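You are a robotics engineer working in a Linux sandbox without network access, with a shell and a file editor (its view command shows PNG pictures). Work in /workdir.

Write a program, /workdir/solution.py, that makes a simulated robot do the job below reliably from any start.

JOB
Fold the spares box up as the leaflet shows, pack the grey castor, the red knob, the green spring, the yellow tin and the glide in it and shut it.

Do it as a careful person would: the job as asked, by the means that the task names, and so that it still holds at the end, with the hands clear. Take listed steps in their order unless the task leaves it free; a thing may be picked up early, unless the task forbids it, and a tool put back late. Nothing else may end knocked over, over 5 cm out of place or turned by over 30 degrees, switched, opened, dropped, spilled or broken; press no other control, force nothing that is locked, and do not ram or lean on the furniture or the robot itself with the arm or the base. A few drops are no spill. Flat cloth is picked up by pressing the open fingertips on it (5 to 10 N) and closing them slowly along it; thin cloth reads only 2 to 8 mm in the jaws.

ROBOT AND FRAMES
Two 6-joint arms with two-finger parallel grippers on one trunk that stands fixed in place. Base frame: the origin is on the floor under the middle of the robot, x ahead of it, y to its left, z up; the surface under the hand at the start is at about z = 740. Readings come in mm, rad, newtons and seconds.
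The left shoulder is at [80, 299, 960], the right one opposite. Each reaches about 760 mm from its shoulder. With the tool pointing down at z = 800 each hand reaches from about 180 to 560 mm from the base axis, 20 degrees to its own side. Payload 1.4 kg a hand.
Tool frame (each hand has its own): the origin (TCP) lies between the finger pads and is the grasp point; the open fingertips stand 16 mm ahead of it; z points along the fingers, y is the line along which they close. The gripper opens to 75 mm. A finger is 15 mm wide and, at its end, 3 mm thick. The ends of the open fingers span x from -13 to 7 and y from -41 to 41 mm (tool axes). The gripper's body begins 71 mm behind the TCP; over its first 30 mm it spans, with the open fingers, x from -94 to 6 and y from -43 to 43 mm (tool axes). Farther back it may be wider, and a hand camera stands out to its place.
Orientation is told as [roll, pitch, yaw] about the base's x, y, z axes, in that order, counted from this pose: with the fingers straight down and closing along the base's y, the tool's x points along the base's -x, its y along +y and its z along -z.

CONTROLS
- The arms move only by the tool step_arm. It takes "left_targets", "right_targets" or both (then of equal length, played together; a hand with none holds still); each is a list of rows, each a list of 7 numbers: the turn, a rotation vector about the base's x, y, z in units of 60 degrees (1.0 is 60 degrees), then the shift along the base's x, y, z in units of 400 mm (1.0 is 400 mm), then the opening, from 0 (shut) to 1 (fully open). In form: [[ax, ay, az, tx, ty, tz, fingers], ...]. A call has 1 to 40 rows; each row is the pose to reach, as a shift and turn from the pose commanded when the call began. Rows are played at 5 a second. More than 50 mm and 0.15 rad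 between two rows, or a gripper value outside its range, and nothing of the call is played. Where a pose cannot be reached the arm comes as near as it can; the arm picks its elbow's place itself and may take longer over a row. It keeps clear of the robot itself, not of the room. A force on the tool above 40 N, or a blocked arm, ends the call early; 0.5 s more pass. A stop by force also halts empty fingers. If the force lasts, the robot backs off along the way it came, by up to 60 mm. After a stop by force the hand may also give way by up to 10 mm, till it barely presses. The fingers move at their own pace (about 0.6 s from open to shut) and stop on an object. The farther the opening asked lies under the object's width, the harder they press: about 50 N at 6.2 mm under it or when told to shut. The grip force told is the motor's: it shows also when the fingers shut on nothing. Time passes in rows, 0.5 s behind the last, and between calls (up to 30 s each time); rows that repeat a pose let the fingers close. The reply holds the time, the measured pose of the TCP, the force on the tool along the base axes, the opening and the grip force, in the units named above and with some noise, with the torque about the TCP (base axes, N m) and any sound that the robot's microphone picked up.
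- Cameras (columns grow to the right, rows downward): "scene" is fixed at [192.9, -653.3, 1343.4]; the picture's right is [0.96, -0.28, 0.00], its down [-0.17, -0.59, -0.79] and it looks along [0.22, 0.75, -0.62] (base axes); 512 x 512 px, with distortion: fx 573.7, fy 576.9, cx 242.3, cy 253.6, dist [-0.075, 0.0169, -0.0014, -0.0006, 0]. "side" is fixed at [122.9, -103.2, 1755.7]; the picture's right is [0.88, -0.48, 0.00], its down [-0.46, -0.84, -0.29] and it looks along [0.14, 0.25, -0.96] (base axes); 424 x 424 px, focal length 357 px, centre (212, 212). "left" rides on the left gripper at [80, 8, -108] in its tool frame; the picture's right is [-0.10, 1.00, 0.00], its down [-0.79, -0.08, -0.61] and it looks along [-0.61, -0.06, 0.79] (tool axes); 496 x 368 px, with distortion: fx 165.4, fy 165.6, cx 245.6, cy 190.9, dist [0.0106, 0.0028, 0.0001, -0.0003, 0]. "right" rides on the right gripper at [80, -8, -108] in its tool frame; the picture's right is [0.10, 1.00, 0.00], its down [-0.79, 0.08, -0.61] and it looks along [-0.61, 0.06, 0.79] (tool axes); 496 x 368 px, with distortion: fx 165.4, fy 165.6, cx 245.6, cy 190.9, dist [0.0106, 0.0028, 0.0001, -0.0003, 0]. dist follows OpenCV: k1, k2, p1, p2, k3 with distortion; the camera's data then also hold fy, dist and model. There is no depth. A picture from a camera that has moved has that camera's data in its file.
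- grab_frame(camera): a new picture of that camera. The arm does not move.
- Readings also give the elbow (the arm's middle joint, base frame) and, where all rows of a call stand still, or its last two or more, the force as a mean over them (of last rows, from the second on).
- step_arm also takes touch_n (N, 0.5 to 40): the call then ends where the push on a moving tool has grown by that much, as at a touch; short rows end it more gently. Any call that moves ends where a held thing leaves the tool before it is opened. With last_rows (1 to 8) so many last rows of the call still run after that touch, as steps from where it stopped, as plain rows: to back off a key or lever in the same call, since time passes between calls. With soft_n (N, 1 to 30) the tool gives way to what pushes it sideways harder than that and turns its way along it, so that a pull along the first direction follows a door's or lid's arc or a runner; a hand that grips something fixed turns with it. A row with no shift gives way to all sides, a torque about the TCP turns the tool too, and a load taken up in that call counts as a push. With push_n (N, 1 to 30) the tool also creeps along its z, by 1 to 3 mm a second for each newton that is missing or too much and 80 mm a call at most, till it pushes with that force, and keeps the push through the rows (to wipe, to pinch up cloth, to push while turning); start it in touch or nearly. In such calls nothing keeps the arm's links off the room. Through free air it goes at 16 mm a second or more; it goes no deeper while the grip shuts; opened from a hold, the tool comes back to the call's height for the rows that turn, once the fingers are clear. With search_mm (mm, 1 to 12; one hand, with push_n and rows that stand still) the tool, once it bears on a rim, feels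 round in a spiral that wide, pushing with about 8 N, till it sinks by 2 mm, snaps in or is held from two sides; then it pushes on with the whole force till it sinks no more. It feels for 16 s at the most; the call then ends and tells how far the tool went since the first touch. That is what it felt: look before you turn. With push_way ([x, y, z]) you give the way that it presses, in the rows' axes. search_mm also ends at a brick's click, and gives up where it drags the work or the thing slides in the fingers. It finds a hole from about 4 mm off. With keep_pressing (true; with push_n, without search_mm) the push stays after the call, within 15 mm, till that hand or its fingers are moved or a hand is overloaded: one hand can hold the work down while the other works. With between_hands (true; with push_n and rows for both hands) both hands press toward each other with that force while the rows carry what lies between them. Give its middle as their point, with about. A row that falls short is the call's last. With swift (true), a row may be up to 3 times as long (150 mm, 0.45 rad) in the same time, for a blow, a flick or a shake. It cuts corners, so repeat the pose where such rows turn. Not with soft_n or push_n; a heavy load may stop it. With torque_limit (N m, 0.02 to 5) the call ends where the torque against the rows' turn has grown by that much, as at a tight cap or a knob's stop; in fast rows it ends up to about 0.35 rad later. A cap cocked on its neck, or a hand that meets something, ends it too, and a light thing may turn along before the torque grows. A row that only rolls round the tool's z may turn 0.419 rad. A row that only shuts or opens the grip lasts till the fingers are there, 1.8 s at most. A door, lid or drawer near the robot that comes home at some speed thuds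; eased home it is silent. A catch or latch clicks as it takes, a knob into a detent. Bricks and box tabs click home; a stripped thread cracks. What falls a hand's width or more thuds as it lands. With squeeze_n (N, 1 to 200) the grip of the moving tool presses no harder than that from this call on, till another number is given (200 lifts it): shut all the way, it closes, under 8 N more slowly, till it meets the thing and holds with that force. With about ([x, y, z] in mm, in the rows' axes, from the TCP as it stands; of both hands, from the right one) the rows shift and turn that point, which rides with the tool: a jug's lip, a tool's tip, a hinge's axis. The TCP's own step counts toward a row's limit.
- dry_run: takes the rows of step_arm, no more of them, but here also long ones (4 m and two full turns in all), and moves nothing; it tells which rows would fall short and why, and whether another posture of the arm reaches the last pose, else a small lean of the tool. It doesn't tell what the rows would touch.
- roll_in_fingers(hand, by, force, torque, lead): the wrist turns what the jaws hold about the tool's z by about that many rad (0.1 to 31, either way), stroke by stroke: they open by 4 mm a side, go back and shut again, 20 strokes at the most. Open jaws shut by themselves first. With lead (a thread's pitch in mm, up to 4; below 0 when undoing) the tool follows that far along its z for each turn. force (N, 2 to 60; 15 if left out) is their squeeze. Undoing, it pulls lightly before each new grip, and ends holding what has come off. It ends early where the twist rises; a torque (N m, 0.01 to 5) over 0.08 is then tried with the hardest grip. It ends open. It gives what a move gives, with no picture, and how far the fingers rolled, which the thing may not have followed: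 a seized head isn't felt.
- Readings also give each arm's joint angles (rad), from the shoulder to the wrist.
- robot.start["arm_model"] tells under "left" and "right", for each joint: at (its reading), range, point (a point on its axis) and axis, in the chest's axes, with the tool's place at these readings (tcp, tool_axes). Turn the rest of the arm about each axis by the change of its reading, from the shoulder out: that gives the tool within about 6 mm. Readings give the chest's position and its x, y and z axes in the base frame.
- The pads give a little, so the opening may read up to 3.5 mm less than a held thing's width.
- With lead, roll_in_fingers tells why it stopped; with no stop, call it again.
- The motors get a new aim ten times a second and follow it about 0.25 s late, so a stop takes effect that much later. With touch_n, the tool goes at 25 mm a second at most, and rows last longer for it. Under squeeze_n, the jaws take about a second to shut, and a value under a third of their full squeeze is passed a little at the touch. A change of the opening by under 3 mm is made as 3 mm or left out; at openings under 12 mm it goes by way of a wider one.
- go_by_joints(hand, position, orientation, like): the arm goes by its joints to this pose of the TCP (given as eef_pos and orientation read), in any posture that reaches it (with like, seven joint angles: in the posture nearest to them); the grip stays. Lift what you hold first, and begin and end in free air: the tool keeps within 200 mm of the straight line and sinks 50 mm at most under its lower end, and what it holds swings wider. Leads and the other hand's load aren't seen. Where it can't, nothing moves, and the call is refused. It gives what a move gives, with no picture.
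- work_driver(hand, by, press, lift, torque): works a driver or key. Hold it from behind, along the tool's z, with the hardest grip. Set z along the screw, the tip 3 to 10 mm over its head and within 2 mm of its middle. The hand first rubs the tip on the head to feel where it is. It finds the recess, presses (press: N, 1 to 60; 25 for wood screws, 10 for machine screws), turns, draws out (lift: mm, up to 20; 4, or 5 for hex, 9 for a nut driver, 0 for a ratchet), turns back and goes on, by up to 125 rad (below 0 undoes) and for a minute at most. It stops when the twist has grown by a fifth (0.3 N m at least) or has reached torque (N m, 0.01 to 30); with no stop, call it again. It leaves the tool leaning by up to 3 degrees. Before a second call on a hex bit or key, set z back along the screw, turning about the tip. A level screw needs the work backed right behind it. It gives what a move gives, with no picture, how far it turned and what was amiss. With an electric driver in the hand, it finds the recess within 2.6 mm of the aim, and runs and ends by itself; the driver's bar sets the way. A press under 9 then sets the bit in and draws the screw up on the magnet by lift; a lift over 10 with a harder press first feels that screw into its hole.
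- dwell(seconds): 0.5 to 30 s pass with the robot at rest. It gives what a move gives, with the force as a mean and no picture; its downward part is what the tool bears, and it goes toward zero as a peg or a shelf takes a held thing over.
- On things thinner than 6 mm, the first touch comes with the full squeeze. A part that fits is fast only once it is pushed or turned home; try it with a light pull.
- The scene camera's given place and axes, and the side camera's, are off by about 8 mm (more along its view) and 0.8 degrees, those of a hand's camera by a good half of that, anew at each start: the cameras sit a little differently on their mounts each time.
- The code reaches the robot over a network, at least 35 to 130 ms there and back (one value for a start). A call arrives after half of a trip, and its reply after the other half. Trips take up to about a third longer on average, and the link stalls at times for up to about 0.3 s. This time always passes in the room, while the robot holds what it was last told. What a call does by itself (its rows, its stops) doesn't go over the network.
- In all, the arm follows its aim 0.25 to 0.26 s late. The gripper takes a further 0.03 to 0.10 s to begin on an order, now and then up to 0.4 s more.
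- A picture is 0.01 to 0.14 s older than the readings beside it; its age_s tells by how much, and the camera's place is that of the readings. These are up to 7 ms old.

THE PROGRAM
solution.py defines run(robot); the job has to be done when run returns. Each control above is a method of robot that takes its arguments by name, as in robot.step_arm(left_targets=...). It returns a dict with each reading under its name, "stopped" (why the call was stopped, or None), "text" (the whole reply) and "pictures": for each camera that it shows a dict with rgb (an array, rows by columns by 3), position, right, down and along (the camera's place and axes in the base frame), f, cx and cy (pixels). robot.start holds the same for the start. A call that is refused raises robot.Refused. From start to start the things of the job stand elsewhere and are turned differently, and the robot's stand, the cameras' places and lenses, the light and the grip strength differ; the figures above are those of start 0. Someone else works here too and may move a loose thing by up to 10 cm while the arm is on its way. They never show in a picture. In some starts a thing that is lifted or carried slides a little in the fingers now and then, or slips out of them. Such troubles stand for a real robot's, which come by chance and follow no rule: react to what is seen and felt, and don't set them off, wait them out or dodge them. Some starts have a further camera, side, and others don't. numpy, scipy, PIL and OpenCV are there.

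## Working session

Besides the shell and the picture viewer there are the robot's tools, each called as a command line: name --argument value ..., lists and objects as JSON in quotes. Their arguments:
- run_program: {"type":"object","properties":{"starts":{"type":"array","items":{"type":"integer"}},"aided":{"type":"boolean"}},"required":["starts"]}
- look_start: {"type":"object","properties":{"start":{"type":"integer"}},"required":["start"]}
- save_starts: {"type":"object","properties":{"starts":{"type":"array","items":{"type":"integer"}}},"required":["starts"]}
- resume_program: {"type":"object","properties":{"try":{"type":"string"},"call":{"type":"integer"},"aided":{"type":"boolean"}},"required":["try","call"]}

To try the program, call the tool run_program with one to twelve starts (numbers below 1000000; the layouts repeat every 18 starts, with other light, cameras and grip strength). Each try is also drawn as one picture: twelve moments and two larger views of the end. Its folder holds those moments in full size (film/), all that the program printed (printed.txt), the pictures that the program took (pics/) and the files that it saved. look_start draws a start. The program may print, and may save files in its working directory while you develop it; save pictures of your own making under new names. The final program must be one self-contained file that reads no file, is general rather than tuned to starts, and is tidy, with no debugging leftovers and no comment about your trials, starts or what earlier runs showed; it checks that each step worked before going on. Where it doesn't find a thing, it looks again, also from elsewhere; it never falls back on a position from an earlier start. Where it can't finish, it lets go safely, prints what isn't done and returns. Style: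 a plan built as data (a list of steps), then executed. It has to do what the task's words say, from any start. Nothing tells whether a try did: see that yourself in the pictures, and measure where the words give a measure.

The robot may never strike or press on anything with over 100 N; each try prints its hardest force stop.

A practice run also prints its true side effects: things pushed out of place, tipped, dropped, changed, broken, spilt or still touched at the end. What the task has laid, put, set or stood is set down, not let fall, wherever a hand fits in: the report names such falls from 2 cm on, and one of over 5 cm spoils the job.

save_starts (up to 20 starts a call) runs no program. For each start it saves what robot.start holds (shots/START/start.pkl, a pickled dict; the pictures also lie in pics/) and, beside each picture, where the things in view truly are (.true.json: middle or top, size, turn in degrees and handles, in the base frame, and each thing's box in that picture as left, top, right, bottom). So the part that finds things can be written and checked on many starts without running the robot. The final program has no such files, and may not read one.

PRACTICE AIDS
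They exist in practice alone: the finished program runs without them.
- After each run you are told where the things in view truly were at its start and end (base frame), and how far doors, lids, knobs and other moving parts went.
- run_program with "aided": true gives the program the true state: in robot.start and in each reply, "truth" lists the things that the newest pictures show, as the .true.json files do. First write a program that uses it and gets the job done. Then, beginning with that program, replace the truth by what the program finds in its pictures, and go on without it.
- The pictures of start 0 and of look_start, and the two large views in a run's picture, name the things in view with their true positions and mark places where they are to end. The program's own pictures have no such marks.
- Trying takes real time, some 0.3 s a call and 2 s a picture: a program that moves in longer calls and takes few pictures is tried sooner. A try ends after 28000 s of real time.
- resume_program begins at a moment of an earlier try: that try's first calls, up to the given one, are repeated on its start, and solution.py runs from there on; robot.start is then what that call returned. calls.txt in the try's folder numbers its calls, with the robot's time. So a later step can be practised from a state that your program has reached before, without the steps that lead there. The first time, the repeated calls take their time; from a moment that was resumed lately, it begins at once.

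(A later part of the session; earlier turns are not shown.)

View /workdir/tmp/m.jpg

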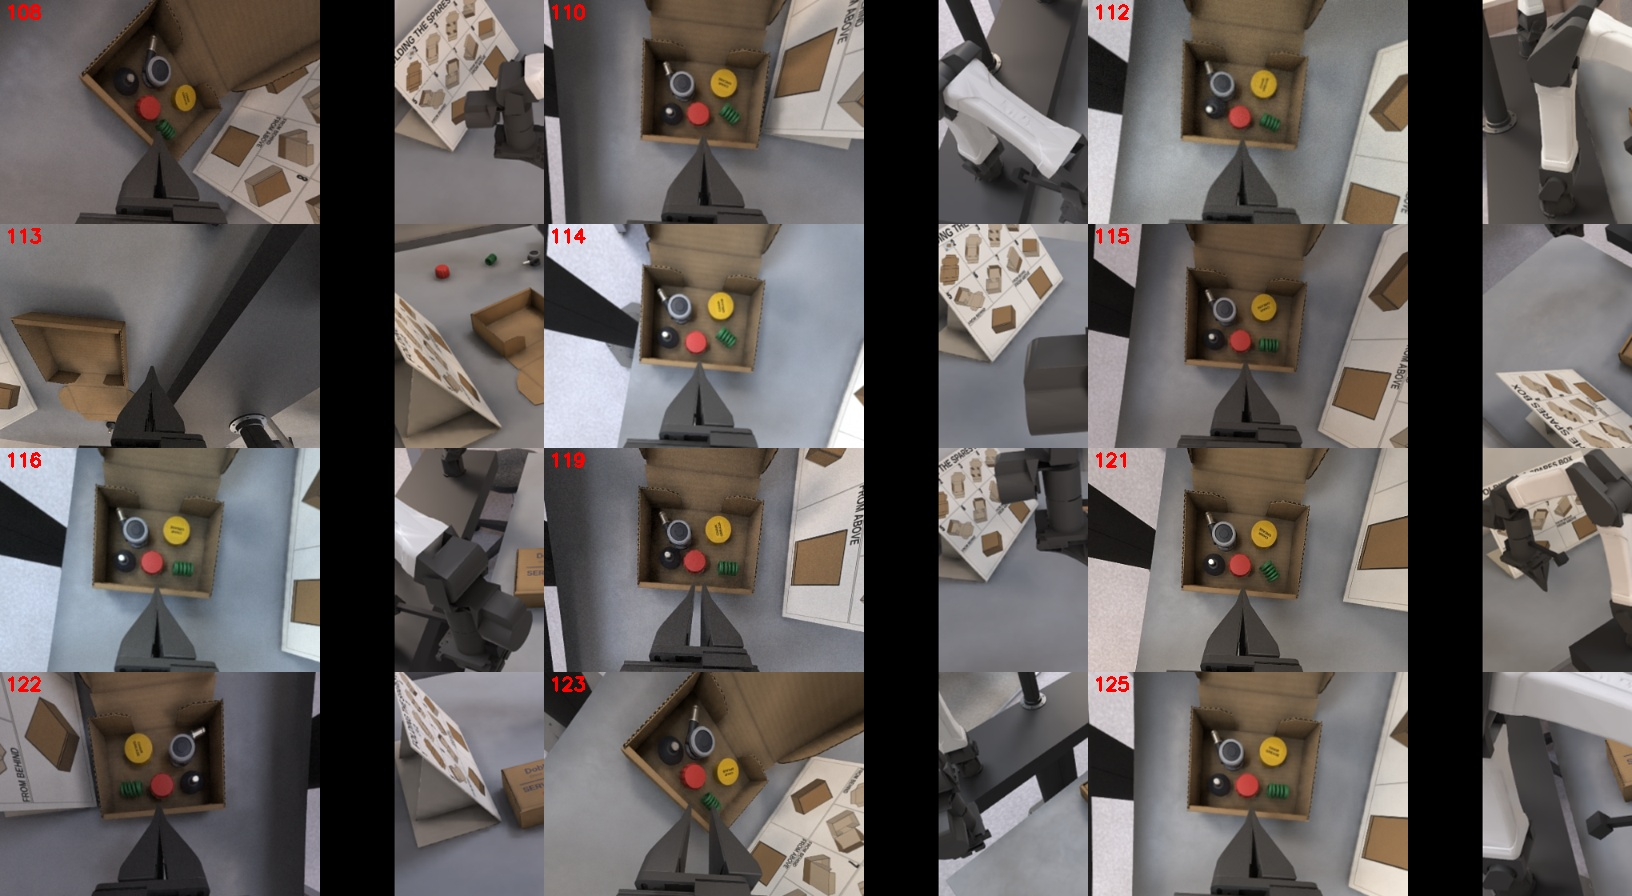

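```bash
cd /workdir; ls; wc -l src/*.py solution.py; cat src/h_job.py
```

```text
dev
pics
runs
shots
solution.py
src
start0
tmp
   218 src/a_base.py
   243 src/b_arm.py
   269 src/c_sight.py
   294 src/d_plan.py
   342 src/e_find.py
   459 src/e_move.py
   359 src/f_fold.py
   183 src/g_lid.py
   247 src/h_job.py
  2598 solution.py
  5212 total
from g_lid import *
# ---------------------------------------------------------------- the job


@contextlib.contextmanager
def despite(what):
    """Tell of a trouble in this block, and go on."""
    try:
        yield
    except Exception as trouble:
        print(f'{what}: {trouble}')


def guesses(angles):
    return [dict(zip(angles, row)) for row in grid(*angles.values())]


class Job(Lidder):
    """The steps of the plan. Each does the next thing that its goal still needs and says whether the goal is met."""

    doubts = in_the_way = ()
    surveyed = False

    def angle(self, name):
        return self.belief.folds()[name]

    def short_of(self, names, least):
        return sorted((name for name in names if self.angle(name) < least), key=lambda name: self.angle(name) < 7)

    def check(self):
        self.inspect(self.doubts)

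    def find_things(self):
        self.survey()
        self.surveyed = True
        return True

    def stand_up(self, names, over, least):
        """Fold flaps so far over that they spring back to at least this angle."""
        def strokes(job, name):
            cost = job.choose(job.cracking(name))[0] if job.angle(name) < 7 else 0
            job.belief.expect_folds({name: max(job.angle(name), 14)}, 1)
            if cost == np.inf:
                return cost
            return cost / 2 + job.choose(job.folding_over(name, over), job.holding_for(name))[0]

        if self.short_of(names, least):
            name = self.pick(self.short_of(names, least), strokes, 2.9)
            rest, ears = self.angle(name), [ear for ear in EARS if PANELS[ear].parent == name]
            angle = min(max(over, rest + 78), 172)
            self.doubts = [guesses({name: np.arange(0, 42 if rest < 7 else rest_after(angle) + 9, 5)}),
                           *[guesses({ear: range(-45, 1, 5)}) for ear in ears]]
            if rest < 7:
                self.crack(name)
            else:
                self.fold_over(name, angle)
            self.check()
        return not self.short_of(names, least)

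    def loosen_front(self):
        """Tip the front's free edge off the table while there is room for that."""
        self.make_room(lambda job: job.choose(job.cracking('inner'))[0], 1.5)
        self.doubts = [[{'top': a, 'inner': a * 0.6} for a in range(0, 20, 2)]]
        self.crack('inner')
        self.check()
        return self.angle('top') + self.angle('inner') / 2 > 4

    def ear_turn(self, name):
        """The cost of turning an ear in, in one go or two, and how far to turn it first."""
        rest, hold = self.angle(name), self.holding_anywhere()
        best = self.choose(self.turning_ear(name, 162), hold)[0] - 0.5, 162
        for first in (90, 130, 55) if best[0] > 2.4 and rest < 15 else ():
            cost = self.choose(self.turning_ear(name, first), hold)[0]
            if cost < best[0]:
                self.belief.x[Belief.FOLDS[CREASES.index(name)]] = rest_after(first)
                best = min(best, (max(cost, self.choose(self.turning_ear(name, 162), hold)[0]), first))
                self.belief.x[Belief.FOLDS[CREASES.index(name)]] = rest
        return best

    def turn_ears_in(self, names):
        if self.short_of(names, 80):
            name = self.pick(self.short_of(names, 80), lambda job, name: job.ear_turn(name)[0], 2.9)
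            self.doubts = [guesses({name: range(-45, 94, 8)})]
            self.turn_ear(name, self.ear_turn(name)[1])
        return not self.short_of(names, 80)

    def build_front(self):
        self.make_room(lambda job: job.choose(job.rolling_front(), job.holding_base())[0], 2.4)
        self.doubts = [[dict(zip(FRONT, (front, *bends))) for front in range(0, 60, 8)
                        for bends in ((8, 5), (22, 8), (36, 14), (46, 32), (68, 32), (55, 64))]]
        if not self.rolled():
            self.clicks = 0
        if self.clicks or self.roll_front():
            for along in (0, -50, 50):
                self.press_top(along, -71)
                if self.clicks:
                    break
        self.check()
        return self.clicks > 0 and self.rolled()

    def lid_work(self):
        """The cost of the hardest stroke that is still to be made with the lid."""
        costs = []
        if self.angle('back') + self.angle('lid') < 14:
            costs.append(self.choose(self.lifting_lid(), self.tray_hold())[0])
            self.belief.expect_folds({'back': 20}, 1)
        if self.angle('back') < 35 and sum(costs) < np.inf:
            costs.append(self.choose(self.swinging_lid(22, 28), self.tray_hold())[0])
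            self.belief.expect_folds({'back': 44, 'lid': 6}, 1)
        if sum(costs) < np.inf:
            costs.append(self.choose(self.lid_swing(), self.wall_hold())[0])
        return max(costs)

    def stand_back(self):
        if not self.turn_ears_in(self.in_the_way):
            return False
        self.make_room(Job.lid_work, 3)
        before, self.doubts = self.angle('back'), [guesses({'back': range(0, 70, 5), 'lid': range(0, 43, 7)})]
        if before + self.angle('lid') < 14:
            self.lift_lid()
        elif before < 35:
            self.raise_back()
        self.check()
        if self.angle('back') < min(before + 8, 35):  # an ear that has swung out blocks the wall
            self.in_the_way = BACK_EARS
            self.belief.expect_folds(dict.fromkeys(BACK_EARS, 78), 1)
        return self.angle('back') > 35

    def put_in(self, name):
        self.doubts = ()
        if not self.handled and not self.under_lid(name):
            self.pack(name)
        if self.handled:
            self.find_again()
        if self.under_lid(name):
            self.packed.append(name)
        return name in self.packed

    def close_up(self):
        self.doubts = [guesses({'back': range(0, 91, 10), 'lid': range(0, 61, 10), 'flap': (25, 55)})
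                       + guesses({'back': [90], 'lid': (72, 79, 86), 'flap': [95]})]
        if self.angle('back') + self.angle('lid') < 160:
            self.make_room(Job.lid_work, 3.5)
            self.shut_lid()
            self.check()
        if self.angle('back') + self.angle('lid') > 160:
            self.press_top(0, -45)
            self.check()
        return self.angle('back') + self.angle('lid') > 174

    def let_go(self):
        """Set down what is carried, take the hands off the work and draw them back."""
        for arm in self.arms:
            arm.rows = []
        for arm in self.arms:
            if arm.load and arm.width > 4:
                with despite('putting back'):
                    self.travel(arm, shift(0, 0, 60) @ arm.load.pose).go(arm.load.pose, step=8).wait(2)
                    self.play()
            arm.load, arm.bulk = None, 0.0
            arm.go(arm.pose()).wait(3, min(arm.width + 20, OPEN) if arm.width > 1 else 0)
        with despite('opening the hands'):
            self.play(squeeze_n=UNLIMITED)
        for arm in 2 * sorted(self.arms, key=lambda arm: -arm.plan[2, 3]):
            with despite('backing off'):
                self.back_off(arm)
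        for arm in 2 * sorted(self.arms, key=lambda arm: arm.side * arm.plan[1, 3]):
            with despite('drawing back'):
                self.park(arm)

    def back_off(self, arm):
        """A short move, upwards if it can, that gains most room from the work and the other arm."""
        ways = grid((-30, 0, 30), (-30, 0, 30), (0, 20, 45))
        q = arm.joints(rigid(p=ways * np.linspace(0.25, 1, 4)[:, None, None]) @ arm.plan)
        room = np.array([self.clearances(arm, each, arm.width) for each in q])
        cost = np.exp(-np.clip(room, -4, 3)).sum((0, 2)) + np.linalg.norm(ways - 20 * UP, axis=1) / 200
        arm.go(rigid(p=ways[cost.argmin()]) @ arm.plan, step=10)
        self.play()

    def recover(self):
        """After a trouble: hands off, and a fresh look at the box and the spares."""
        for arm in self.arms:
            if gap(arm.plan, arm.home)[0] > 25:
                arm.mishaps.append(arm.q)
        self.let_go()
        if self.surveyed:
            self.belief.loosen(6)
            self.check()
        if self.handled:
            self.find_again()

    def find_again(self):
        """Look for the spare that was last handled or missed; the walls may hide one that was let go in the box."""
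        spare, boxed = self.spares[self.handled], self.in_box(self.handled)
        before, lenses = spare.pose, self.views(self.FIRST_VIEWS)
        self.fit(lenses)
        if self.seek([self.handled], lenses) and not boxed:
            raise Trouble(f'the {self.handled} is not found')
        if boxed and gap(before, spare.pose)[0] < 20:
            spare.pose = before
        self.handled = None


@dataclass
class Step:
    what: str
    action: callable
    arguments: tuple = ()
    tries: int = 5


PLAN = [Step('find the blank and the spares', Job.find_things),
        Step('fold the side walls up', Job.stand_up, (SIDES, 152, 84), 12),
        Step('lift the edge of the front', Job.loosen_front),
        Step('turn the four ears in', Job.turn_ears_in, (EARS,), 14),
        Step('raise the front and roll the inner wall in till its tabs click', Job.build_front, tries=7),
        Step('fold the wings up', Job.stand_up, (WINGS, 168, 87), 12),
        Step('fold the flap up', Job.stand_up, (('flap',), 108, 48), 7),
        Step('raise the back wall', Job.stand_back, tries=10),
        Step('pack the grey castor', Job.put_in, ('grey castor',), 7),
        Step('pack the red knob', Job.put_in, ('red knob',), 7),
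        Step('pack the green spring', Job.put_in, ('green spring',), 7),
        Step('pack the yellow tin', Job.put_in, ('yellow tin',), 7),
        Step('pack the glide', Job.put_in, ('glide',), 7),
        Step('shut the lid', Job.close_up)]


def perform(job, step):
    """Work at a step until its goal is met; says whether it was."""
    for _ in range(step.tries):
        try:
            if step.action(job, *step.arguments):
                return True
        except Exception as trouble:
            print(f'{step.what}: {trouble}')
            with despite('looking again'):
                job.recover()
    return False


def run(robot):
    job = Job(robot)
    for number, step in enumerate(PLAN):
        if not perform(job, step):
            print('Not done: ' + '; '.join(step.what for step in PLAN[number:]))
            break
    job.let_go()
```

```bash
cd /workdir; cat src/f_fold.py
```

```text
from e_move import *
# ---------------------------------------------------------------- folding

FLAT = panel_frames({})
AT_FRONT = (*FRONT, *FRONT_EARS, 'left tab', 'right tab', 'base')
OVERLAP = 12  # by which the fingertips reach past the edge of a panel that they push


def free_edge(name):
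    """The middle of a panel's free edge, along its crease, and the offsets from it at which to work."""
    corners = apply(inverse(crease_frame(name)), vec(*PANELS[name].corners.T, 0))
    ends = corners[corners[:, 0] > PANELS[name].width - 0.5, 1]
    return ends.mean(), np.linspace(-1, 1, 5) * (np.ptp(ends) / 2 - 12)


def outward(angle):
    """Direction of a panel that is folded by this angle, and the normal of its outer face."""
    c, s = np.cos(rad(angle)), np.sin(rad(angle))
    return vec(c, 0, s), vec(s, 0, -c)


def overhang(R):
    """By how many degrees the fingers lean over an edge that they push towards -x."""
    return np.degrees(np.arctan((stands_out(R, [-1, 0, 0], 25) - stands_out(R, [-1, 0, 0], 5)) / 21))


class Folder(Mover):
    """The strokes that fold the card."""

    def hinge(self, name):
        return self.belief.box() @ FLAT[name] @ crease_frame(name)

    def cracking(self, name):
        """One open finger pins the card beside a crease; the other grips the flap's edge and tips it up."""
        width, (middle, spots) = PANELS[name].width, free_edge(name)
        span, lying = OPEN - 5, self.lying()

        def moves(arm, options):
            along, flip, lean, most = options.T
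            F = self.hinge(name)

            def move(tilt, opening, height=0, down=0, inward=0, lift=0, **more):
                at = vec(np.where(lean * flip < 0, 5, -7) * (lean != 0), -flip * opening / 2, TIP[2])
                R = spin(1, -rad(tilt)) @ spin(0, rad(lean)) @ hand(-90 * flip)
                return Move(F @ place(R, vec(width - span, along, HALF + height), at), opening,
                            times(F[:3, :3], vec(-inward, 0, -down)), F[:3, 1] * -lift * opening, at,
                            touches=lying, **more)

            press = arm.firmest(move(0, OPEN).pose, move(0, OPEN).at)
            cost = abs(along - middle) / 100 + abs(lean) / 20 + (19 - press) / 3 + (47 - most) / 25
            tips = [move(most * u, span, 0, press - k, 4 + 4 * k, 4 * k, grip=22)
                    for u, k in zip(np.linspace(0.06, 1, 10), np.minimum(1, np.arange(1, 11) / 4))]
            return [move(-3, OPEN, 50, cost=cost), move(-3, OPEN, 14, step=12), move(-3, OPEN, 0, step=3),
                    move(-3, OPEN, 0, 8, lift=-3), move(-3, OPEN, 0, press, lift=-3),
                    move(-3, span, 0, press, 4, -3, grip=22, pause=5), *tips,
                    move(most, OPEN, 0, press - 4), move(0, OPEN), move(0, OPEN, 60)]

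        if name == 'inner':
            return Stroke(grid(range(-24, 25, 12), (-1, 1), range(-24, 25, 8), [47]), moves)
        return Stroke(grid(middle + spots, (-1, 1), range(-24, 25, 8), (27, 37, 47)), moves)

    def crack(self, name):
        arm, moves, _ = self.begin(self.cracking(name))
        for retry in range(3):
            outwards = rigid(p=2.5 * retry * self.hinge(name)[:3, 0])
            *land, press, grip = [replace(move, pose=outwards @ move.pose, torque=move.torque * (1 + 2 * retry))
                                  for move in moves[1:6]]
            self.follow(arm, land)
            self.play()
            self.note('touch', arm)
            self.follow(arm, [press, grip])
            self.play(squeeze_n=12)
            self.note('gripped', arm)
            if arm.width > 53 or retry == 2:
                break
            self.follow(arm, [replace(press, pause=2), land[1]])
        self.follow(arm, moves[6:-1])
        self.play()
        self.follow(arm, moves[-1:])
        self.play(squeeze_n=UNLIMITED)
        self.end(None)

    def pushing(self, root, name, folds, R, along, yields, overlap, share=0.85):
        """The shut fingers bear on a panel's edge or outer face while the crease `yields` gives way."""
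        F, frames = self.hinge(root), panel_frames(self.belief.folds() | folds)
        to_root = inverse(frames[PANELS[root].parent] @ crease_frame(root))
        panel, crease = (to_root @ frames[n] @ crease_frame(n) for n in (name, yields))
        angle = (np.degrees(np.arctan2(panel[2, 0], panel[0, 0])) + 90) % 360 - 90
        edge = apply(panel, [PANELS[name].width, 0, -HALF])
        way, normal = outward(np.maximum(angle, 90 + np.degrees(np.arcsin(R[..., 0, 2]))))
        depth = min(overlap, edge[2] + 1) if angle < 90 else overlap
        tip = edge - depth * way + stands_out(R, -normal)[..., None] * normal + vec(0, along, 0)
        lever = edge - overlap * outward(angle)[0] * (angle > 85) - crease[:3, 3]
        slope = (np.degrees(np.arctan2(lever[2], lever[0])) + 90) % 360 - 90
        radial, across = outward(slope)
        need = share * crease_moment(yields, folds[yields] + 3, self.belief.folds()[yields]) / np.linalg.norm(lever)
        slant = np.clip(90 + overhang(R) - slope - 22, 0, 62)
        force = -need * (across + np.tan(rad(slant))[..., None] * radial)
        return Move(F @ place(R, tip), 0, times(F[:3, :3], force), folds=folds, touches=(name,), step=12)

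    def folding_over(self, name, angle):
        """A raised flap is pushed over until it nearly lies on its neighbour, so that it springs back upright."""
        middle, spots = free_edge(name)

        def moves(arm, options):
            along, R = options.T[0], hand(*options.T[1:])
            rest, away = max(self.belief.folds()[name], 6), self.hinge(name)[:3, 0]
            path = [self.pushing(name, name, {name: a}, R, along, name, OVERLAP) for a in np.linspace(rest, angle, 9)]
            cost = (abs(along - middle) / 150 + (np.maximum(overhang(R) + 12, 0) / 16) ** 2
                    + np.hypot(*options.T[2:]) / 80)
            return [clear(path[0], 9 * away + 65 * UP, cost=cost), clear(path[0], 9 * away + 8 * UP, step=20),
                    clear(path[0], 9 * away, step=4), *path]

        options = grid(middle + spots, range(-90, 91, 30), (-24, -12, 0, 12), (-20, 0, 20))
        return Stroke(options[overhang(hand(*options.T[1:])) < 24], moves)

    def drive(self, arm, holder, path, angles, lead=15):
        """Push along a path of moves no faster than the card follows; returns the angle that was reached."""
        tips, forces = np.array([apply(move.pose, move.at) for move in path]), np.array([move.force for move in path])
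        sizes = np.linalg.norm(forces, axis=1)
        reached, goal, share, stuck, pull = angles[0], 0, 1.0, 0, np.zeros(3)
        self.follow(arm, [replace(path[0], force=forces[0] / 2, step=3, pause=1)], holder)
        for tried in range(int(np.ptp(angles) / 8) + 6):
            self.play()
            here = apply(arm.pose(), arm.at)
            now = np.argmin(np.linalg.norm(tips - here, axis=1) + 99 * (abs(angles - reached) > 60))
            gained, reached, stray = angles[now] - reached, angles[now], here - tips[now]
            self.note(f'   {reached:.0f} s{share:.1f} {np.round(apply(inverse(self.belief.box()), tips[now]))}', arm)
            stuck = (stuck + 1) * (gained < 2 and tried > 0)
            if reached > angles[-1] - 2 or stuck > 3:
                break
            if tried:
                more = np.interp(gained / lead, [0.1, 0.6, 1, 1.5, 2.5], [0.3, 0, 0, -0.3, -0.55])
                share = np.clip(share + more, 0.4, 2.2)
            if 60 < reached < 100 and gained > lead / 2:
                share = min(share, 0.8)
            if reached > 80:
                pull = capped(pull - 0.5 * arm.force_for(stray), 3.5)
            else:
                pull = min(share - 1, 1) * 2.5 * UP * (share > 1)
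            goal, soon = max(goal, np.argmin(abs(angles - reached - lead))), min(now + 4, len(path) - 1)
            ahead = tips[goal] + stray * np.interp(reached, [65, 90], [0.8, 0]) - here
            force, soft = share * sizes[goal] / sizes[soon] * forces[soon] + pull, arm.softness(arm.plan, arm.at)
            scale = min(1, 26 / np.linalg.norm(force + np.linalg.solve(soft, ahead)),
                        90 / np.linalg.norm(ahead + soft @ force))
            pose = place(path[goal].pose[:3, :3], here + scale * ahead, arm.at)
            self.follow(arm, [replace(path[goal], pose=pose, force=scale * force, step=8)], holder)
        self.play()
        self.note('*driven', arm)
        return reached

    def holding_for(self, name):
        """Where to hold the card while this flap is folded over."""
        def beside(work):
            return apply(crease_frame(name), [-90, work[0], 0])[:2]

        if name.endswith('side'):
            return self.holding(np.array([-55, -25, 5]) * PANELS[name].way[0], (-62, -30, 0, 30, 62), beside)
        if name == 'flap':
            return self.holding((-60, -30, 0, 30, 60), (160, 175, 190), beside)
        return self.holding(np.array([-60, -30, 0]) * PANELS[name].way[0], (142, 170, 200, 230, 260), beside)

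    def slip_under(self, arm, move, away):
        """Feel for the table beside a flap's edge and skim over it to this move; returns how much higher that is."""
        self.follow(arm, [replace(clear(move, 7 * away), force=-3 * UP, step=4, pause=1)])
        self.play()
        self.note('landed', arm)
        skim = (1.5 - arm.lag()[2]) * UP
        self.follow(arm, [clear(move, 7 * away + skim), replace(clear(move, skim), force=-3.5 * away, step=3, pause=1)])
        self.play()
        self.note('#skimmed', arm)
        return max(skim[2], 0)

    def fold_over(self, name, angle):
        arm, moves, holder = self.begin(self.folding_over(name, angle), self.holding_for(name))
        local, away = inverse(self.hinge(name)) @ moves[0].pose, self.hinge(name)[:3, 0]
        rest = max(self.belief.folds()[name], 6)

        def at(a, overlap=OVERLAP + 4 * (rest > 40), share=1.0):
            share *= np.interp(a, [50, 100, 130, 145], [1, 0.55, 0.55, 1 if name in SIDES else 0.55])
            return self.pushing(name, name, {name: a}, local[:3, :3], apply(local, TIP)[1], name, overlap, share)

        self.follow(arm, moves[:3], holder)
        if rest < 30:
            low, width = max(rest - 6, 6), PANELS[name].width
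            overlap = width * np.sin(rad(low)) + 1
            angles = np.arange(low + np.degrees(self.slip_under(arm, at(low, overlap), away) / width), 70, 1.0)
            reached = self.drive(arm, holder, [at(a, overlap) for a in angles], angles)
            rest = max(rest, rest_after(reached))
            self.follow(arm, [at((rest + reached) / 2, overlap, 0.3), clear(at(rest, overlap), 7 * away),
                              clear(at(rest), 7 * away, step=4)], holder)
        angles = np.arange(rest, angle + 1, 1.0)
        reached = self.drive(arm, holder, [at(a) for a in angles], angles)
        back = np.linspace(reached, rest_after(reached) - 8, 4)[1:]
        easing = [at(a, share=u) for a, u in zip(back, (0.4, 0.15, 0))]
        self.follow(arm, [*easing, clear(at(back[-1]), 8 * away + 45 * UP)], holder)
        self.play()
        self.end(holder)
        self.belief.expect_folds({name: rest_after(reached + 2)}, 6)

    def turning_ear(self, name, angle):
        """The ear is pinched from above and rolled round its upright crease, nearly on to the side wall."""
        s, t = PANELS[PANELS[name].parent].way[0], PANELS[name].way[1]

        def moves(arm, options):
            depth, flip, tilt, lean = options.T
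            box, rest, back = self.belief.box(), self.belief.folds()[name], rest_after(angle)

            def move(a, opening=3, height=0, load=0.0, **more):
                yaw = rad(90 * t + s * t * a)
                point = vec(96.6 * s + 41 * np.cos(yaw), 73.3 * t + 41 * np.sin(yaw), WALL - depth + height)
                force = load / 2 / 41 * s * t * vec(-np.sin(yaw), np.cos(yaw), 0)
                return Move(box @ place(spin(2, yaw) @ hand(flip, tilt, lean), point), opening, box[:3, :3] @ force,
                            load / 2 * s * t * UP, folds={name: a}, touches=(name,), grip=3 * (opening == 3), **more)

            cost = (20 - depth) / 30 + abs(tilt) / 100 + abs(lean) / 20
            return [move(rest, 40, 50, cost=cost), move(rest, 36, step=12), move(rest, pause=4),
                    *[move(a, load=crease_moment(name, a, rest)) for a in np.linspace(rest, angle, 9)[1:]],
                    move(angle, load=crease_moment(name, angle, rest), pause=6),
                    move((angle + back) / 2, load=60), move(back), move(back, 22, pause=2), move(back, 22, 50)]

        return Stroke(grid((14, 20), (0, 180), (-24, -12, 0, 12), (-9, 0, 9)), moves)

    def holding_anywhere(self):
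        return self.holding((-50, 0, 50), (-165, -105, -40, 0, 40, 105, 165), lambda work: (0, 0))

    def turn_ear(self, name, angle):
        arm, moves, holder = self.begin(self.turning_ear(name, angle), self.holding_anywhere())
        for part in (moves[:3], moves[3:-4]):
            self.follow(arm, part)
            self.play()
            self.note('ear', arm)
            if arm.width < 1.0:
                raise Trouble(f'the {name} is not in the fingers')
        behind = np.degrees(rotvec(arm.plan[:3, :3] @ arm.pose()[:3, :3].T)[2]) * np.sign(moves[-5].torque[2])
        self.follow(arm, moves[-4:])
        self.play()
        self.end(holder, 7)
        self.belief.expect_folds({name: rest_after(angle - 2 - max(behind, 0))}, 3)

    def straddle(self, options, inner, opening, height, down=0, outside=3, **more):
        """One finger outside the standing front wall and the other on the inner wall, which is folded this far."""
        along, flip, lean = options.T
        R = spin(0, rad(lean)) @ hand(90 * flip)
        pose = self.hinge('front') @ place(R, vec(outside - opening / 2, along, height + stands_out(R, -UP, 4)))
        return Move(pose, opening, -down * UP, folds=dict(zip(FRONT, (90, 90, inner))), touches=AT_FRONT, step=12,
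                    **more)

    def rolling_front(self):
        """One finger raises the front and rolls the inner wall over; then both squeeze the double wall at its foot."""
        span = 52

        def moves(arm, options):
            along, flip, lean = options.T
            away, R = self.hinge('front')[:3, 0], spin(0, rad(lean)) @ hand(90 * flip)
            front, top, inner = rest = [max(self.belief.folds()[name], 0) for name in FRONT]
            straddle, cost = functools.partial(self.straddle, options), abs(along) / 100 + abs(lean) / 25

            def lift(angles, yields='front', overlap=16, share=0.85):
                move = self.pushing('front', 'inner', dict(zip(FRONT, angles)), R, along, yields, overlap, share)
                return replace(move, pose=rigid(p=away * span / 2) @ move.pose, opening=span, touches=AT_FRONT,
                               at=vec(0, flip * span / 2, TIP[2]), step=16)

            def unhook(angle):
                move = self.pushing('front', 'front', {'front': angle}, R, along, 'front', 14)
                return replace(move, pose=rigid(p=-away * OPEN / 2) @ move.pose, opening=OPEN, touches=AT_FRONT,
                               at=vec(0, -flip * OPEN / 2, TIP[2]))

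            squeeze = [straddle(70, 28, 8), straddle(80, 19, 10), straddle(90, 10, 14, grip=10, pause=4),
                       straddle(90, 26, 8, pause=2), straddle(90, 26, 85)]
            if self.rolled():
                return [straddle(90, 40, 100, outside=12, cost=cost), straddle(90, 40, 30, outside=12), *squeeze]
            roll = [straddle(25, span, 38, 7, outside=10, pause=1), straddle(35, 44, 27, 6), straddle(50, 39, 17, 7),
                    straddle(60, 37, 5, 8, pause=1), *squeeze]
            if front > 35 and inner > 48:  # the inner wall lies hooked over the ears
                return [clear(unhook(front), 12 * away + 70 * UP, cost=cost), clear(unhook(front), 12 * away),
                        *map(unhook, np.linspace(front, 90, 4)), straddle(25, OPEN, 42), *roll]
            first = lift(rest)
            path = [clear(first, 12 * away + 70 * UP, cost=cost), clear(first, 12 * away + 8 * UP, step=20),
                    clear(first, 12 * away, step=4), replace(first, step=4)]
            if front < 15:
                front, low = 22, lift((22, top, inner), overlap=8)
                path += [*[lift((a, top + 7, inner + 6), overlap=8) for a in (8, 18, 30, 42, 54)],
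                         lift((36, top + 3, inner + 3), overlap=8, share=0.3), clear(low, 5 * away),
                         clear(lift((22, top, inner)), 5 * away, step=4)]
            return [*path, *[lift((a, top + 7, inner + 6)) for a in np.linspace(front + 8, 90, 6)],
                    *[lift((90, a, max(15, inner)), 'top') for a in (30, 45, 60) if a > top + 7],
                    straddle(0, span, 62, 4, outside=10, pause=1), *roll]

        return Stroke(grid((-20, 0, 20), (-1, 1), range(-24, 25, 8)), moves)

    def rolled(self):
        folds = self.belief.folds()
        return folds['front'] > 75 and folds['top'] + folds['inner'] > 150

    def holding_base(self):
        """A hold on the base that stays well clear of the back ears, which a touch would leave standing out."""
        return self.holding((-50, -25, 0, 25, 50), (35, 55), lambda work: (0, 0), folds=dict.fromkeys(BACK_EARS, 108))

    def sink(self, arm, holder, above, move):
        """Go down to a pose against the spring of the card, in line; if stuck, try again from above and harder."""
        pull = np.zeros(3)
        for harder in (0, 4, 8):
            pull = capped(pull + 0.6 * arm.force_for(arm.lag() * [1, 1, 0]) * [1, 1, 0], 6)
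            self.follow(arm, [replace(above, force=above.force + pull),
                              replace(move, force=move.force + pull - harder * UP)], holder)
            self.play()
            self.note('*sunk', arm)
            if arm.lag()[2] > -8:
                return
        raise Trouble('the fingers do not get down beside the front wall')

    def roll_front(self):
        rolled = self.rolled()
        arm, moves, holder = self.begin(self.rolling_front(), self.holding_base())
        self.follow(arm, moves[:2 if rolled else -9], holder)
        self.play()
        self.note('*over', arm)
        if not rolled:
            self.sink(arm, holder, *moves[-10:-8])
            self.follow(arm, moves[-8:-6], holder)
            self.play()
            self.sink(arm, holder, *moves[-7:-5])
        self.follow(arm, moves[-5:-3], holder)
        for height in (0, 3, 3, 7):
            if caught := self.squeeze_front(arm, replace(moves[-3], pose=shift(0, 0, height) @ moves[-3].pose)):
                break
            self.follow(arm, [replace(moves[-4], pause=2), clear(moves[-4], 14 * UP, pause=2)])
        self.follow(arm, moves[-2:-1], holder)
        self.play()
        self.follow(arm, moves[-1:], holder)
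        self.play(squeeze_n=UNLIMITED)
        self.end(holder)
        self.belief.expect_folds(dict.fromkeys(FRONT, 90), 2)
        return caught

    def squeeze_front(self, arm, move):
        """Squeeze the double wall, pull it down and ease off; it widens if its tabs have found their slots."""
        self.follow(arm, [move])
        self.play(squeeze_n=UNLIMITED)
        self.note('*rolled', arm)
        tight = arm.width
        arm.go(shift(0, 0, -8) @ arm.plan, -11 * UP)
        for squeeze in (12, 7, 4, 2):
            arm.wait(2)
            self.play(squeeze_n=squeeze)
        self.note('*eased', arm)
        return self.clicks > 0 or 0.35 < arm.width - tight < 3

    def press_top(self, x, y):
        """Press on the box from above at this place."""
        arm, moves, _ = self.begin(self.holding([x], [y], None, on_wall=True))
        self.follow(arm, moves)
        arm.wait(3)
        self.play()
        self.note('*pressed', arm)
        arm.rise(40)
        self.play()
        self.end(None)
```

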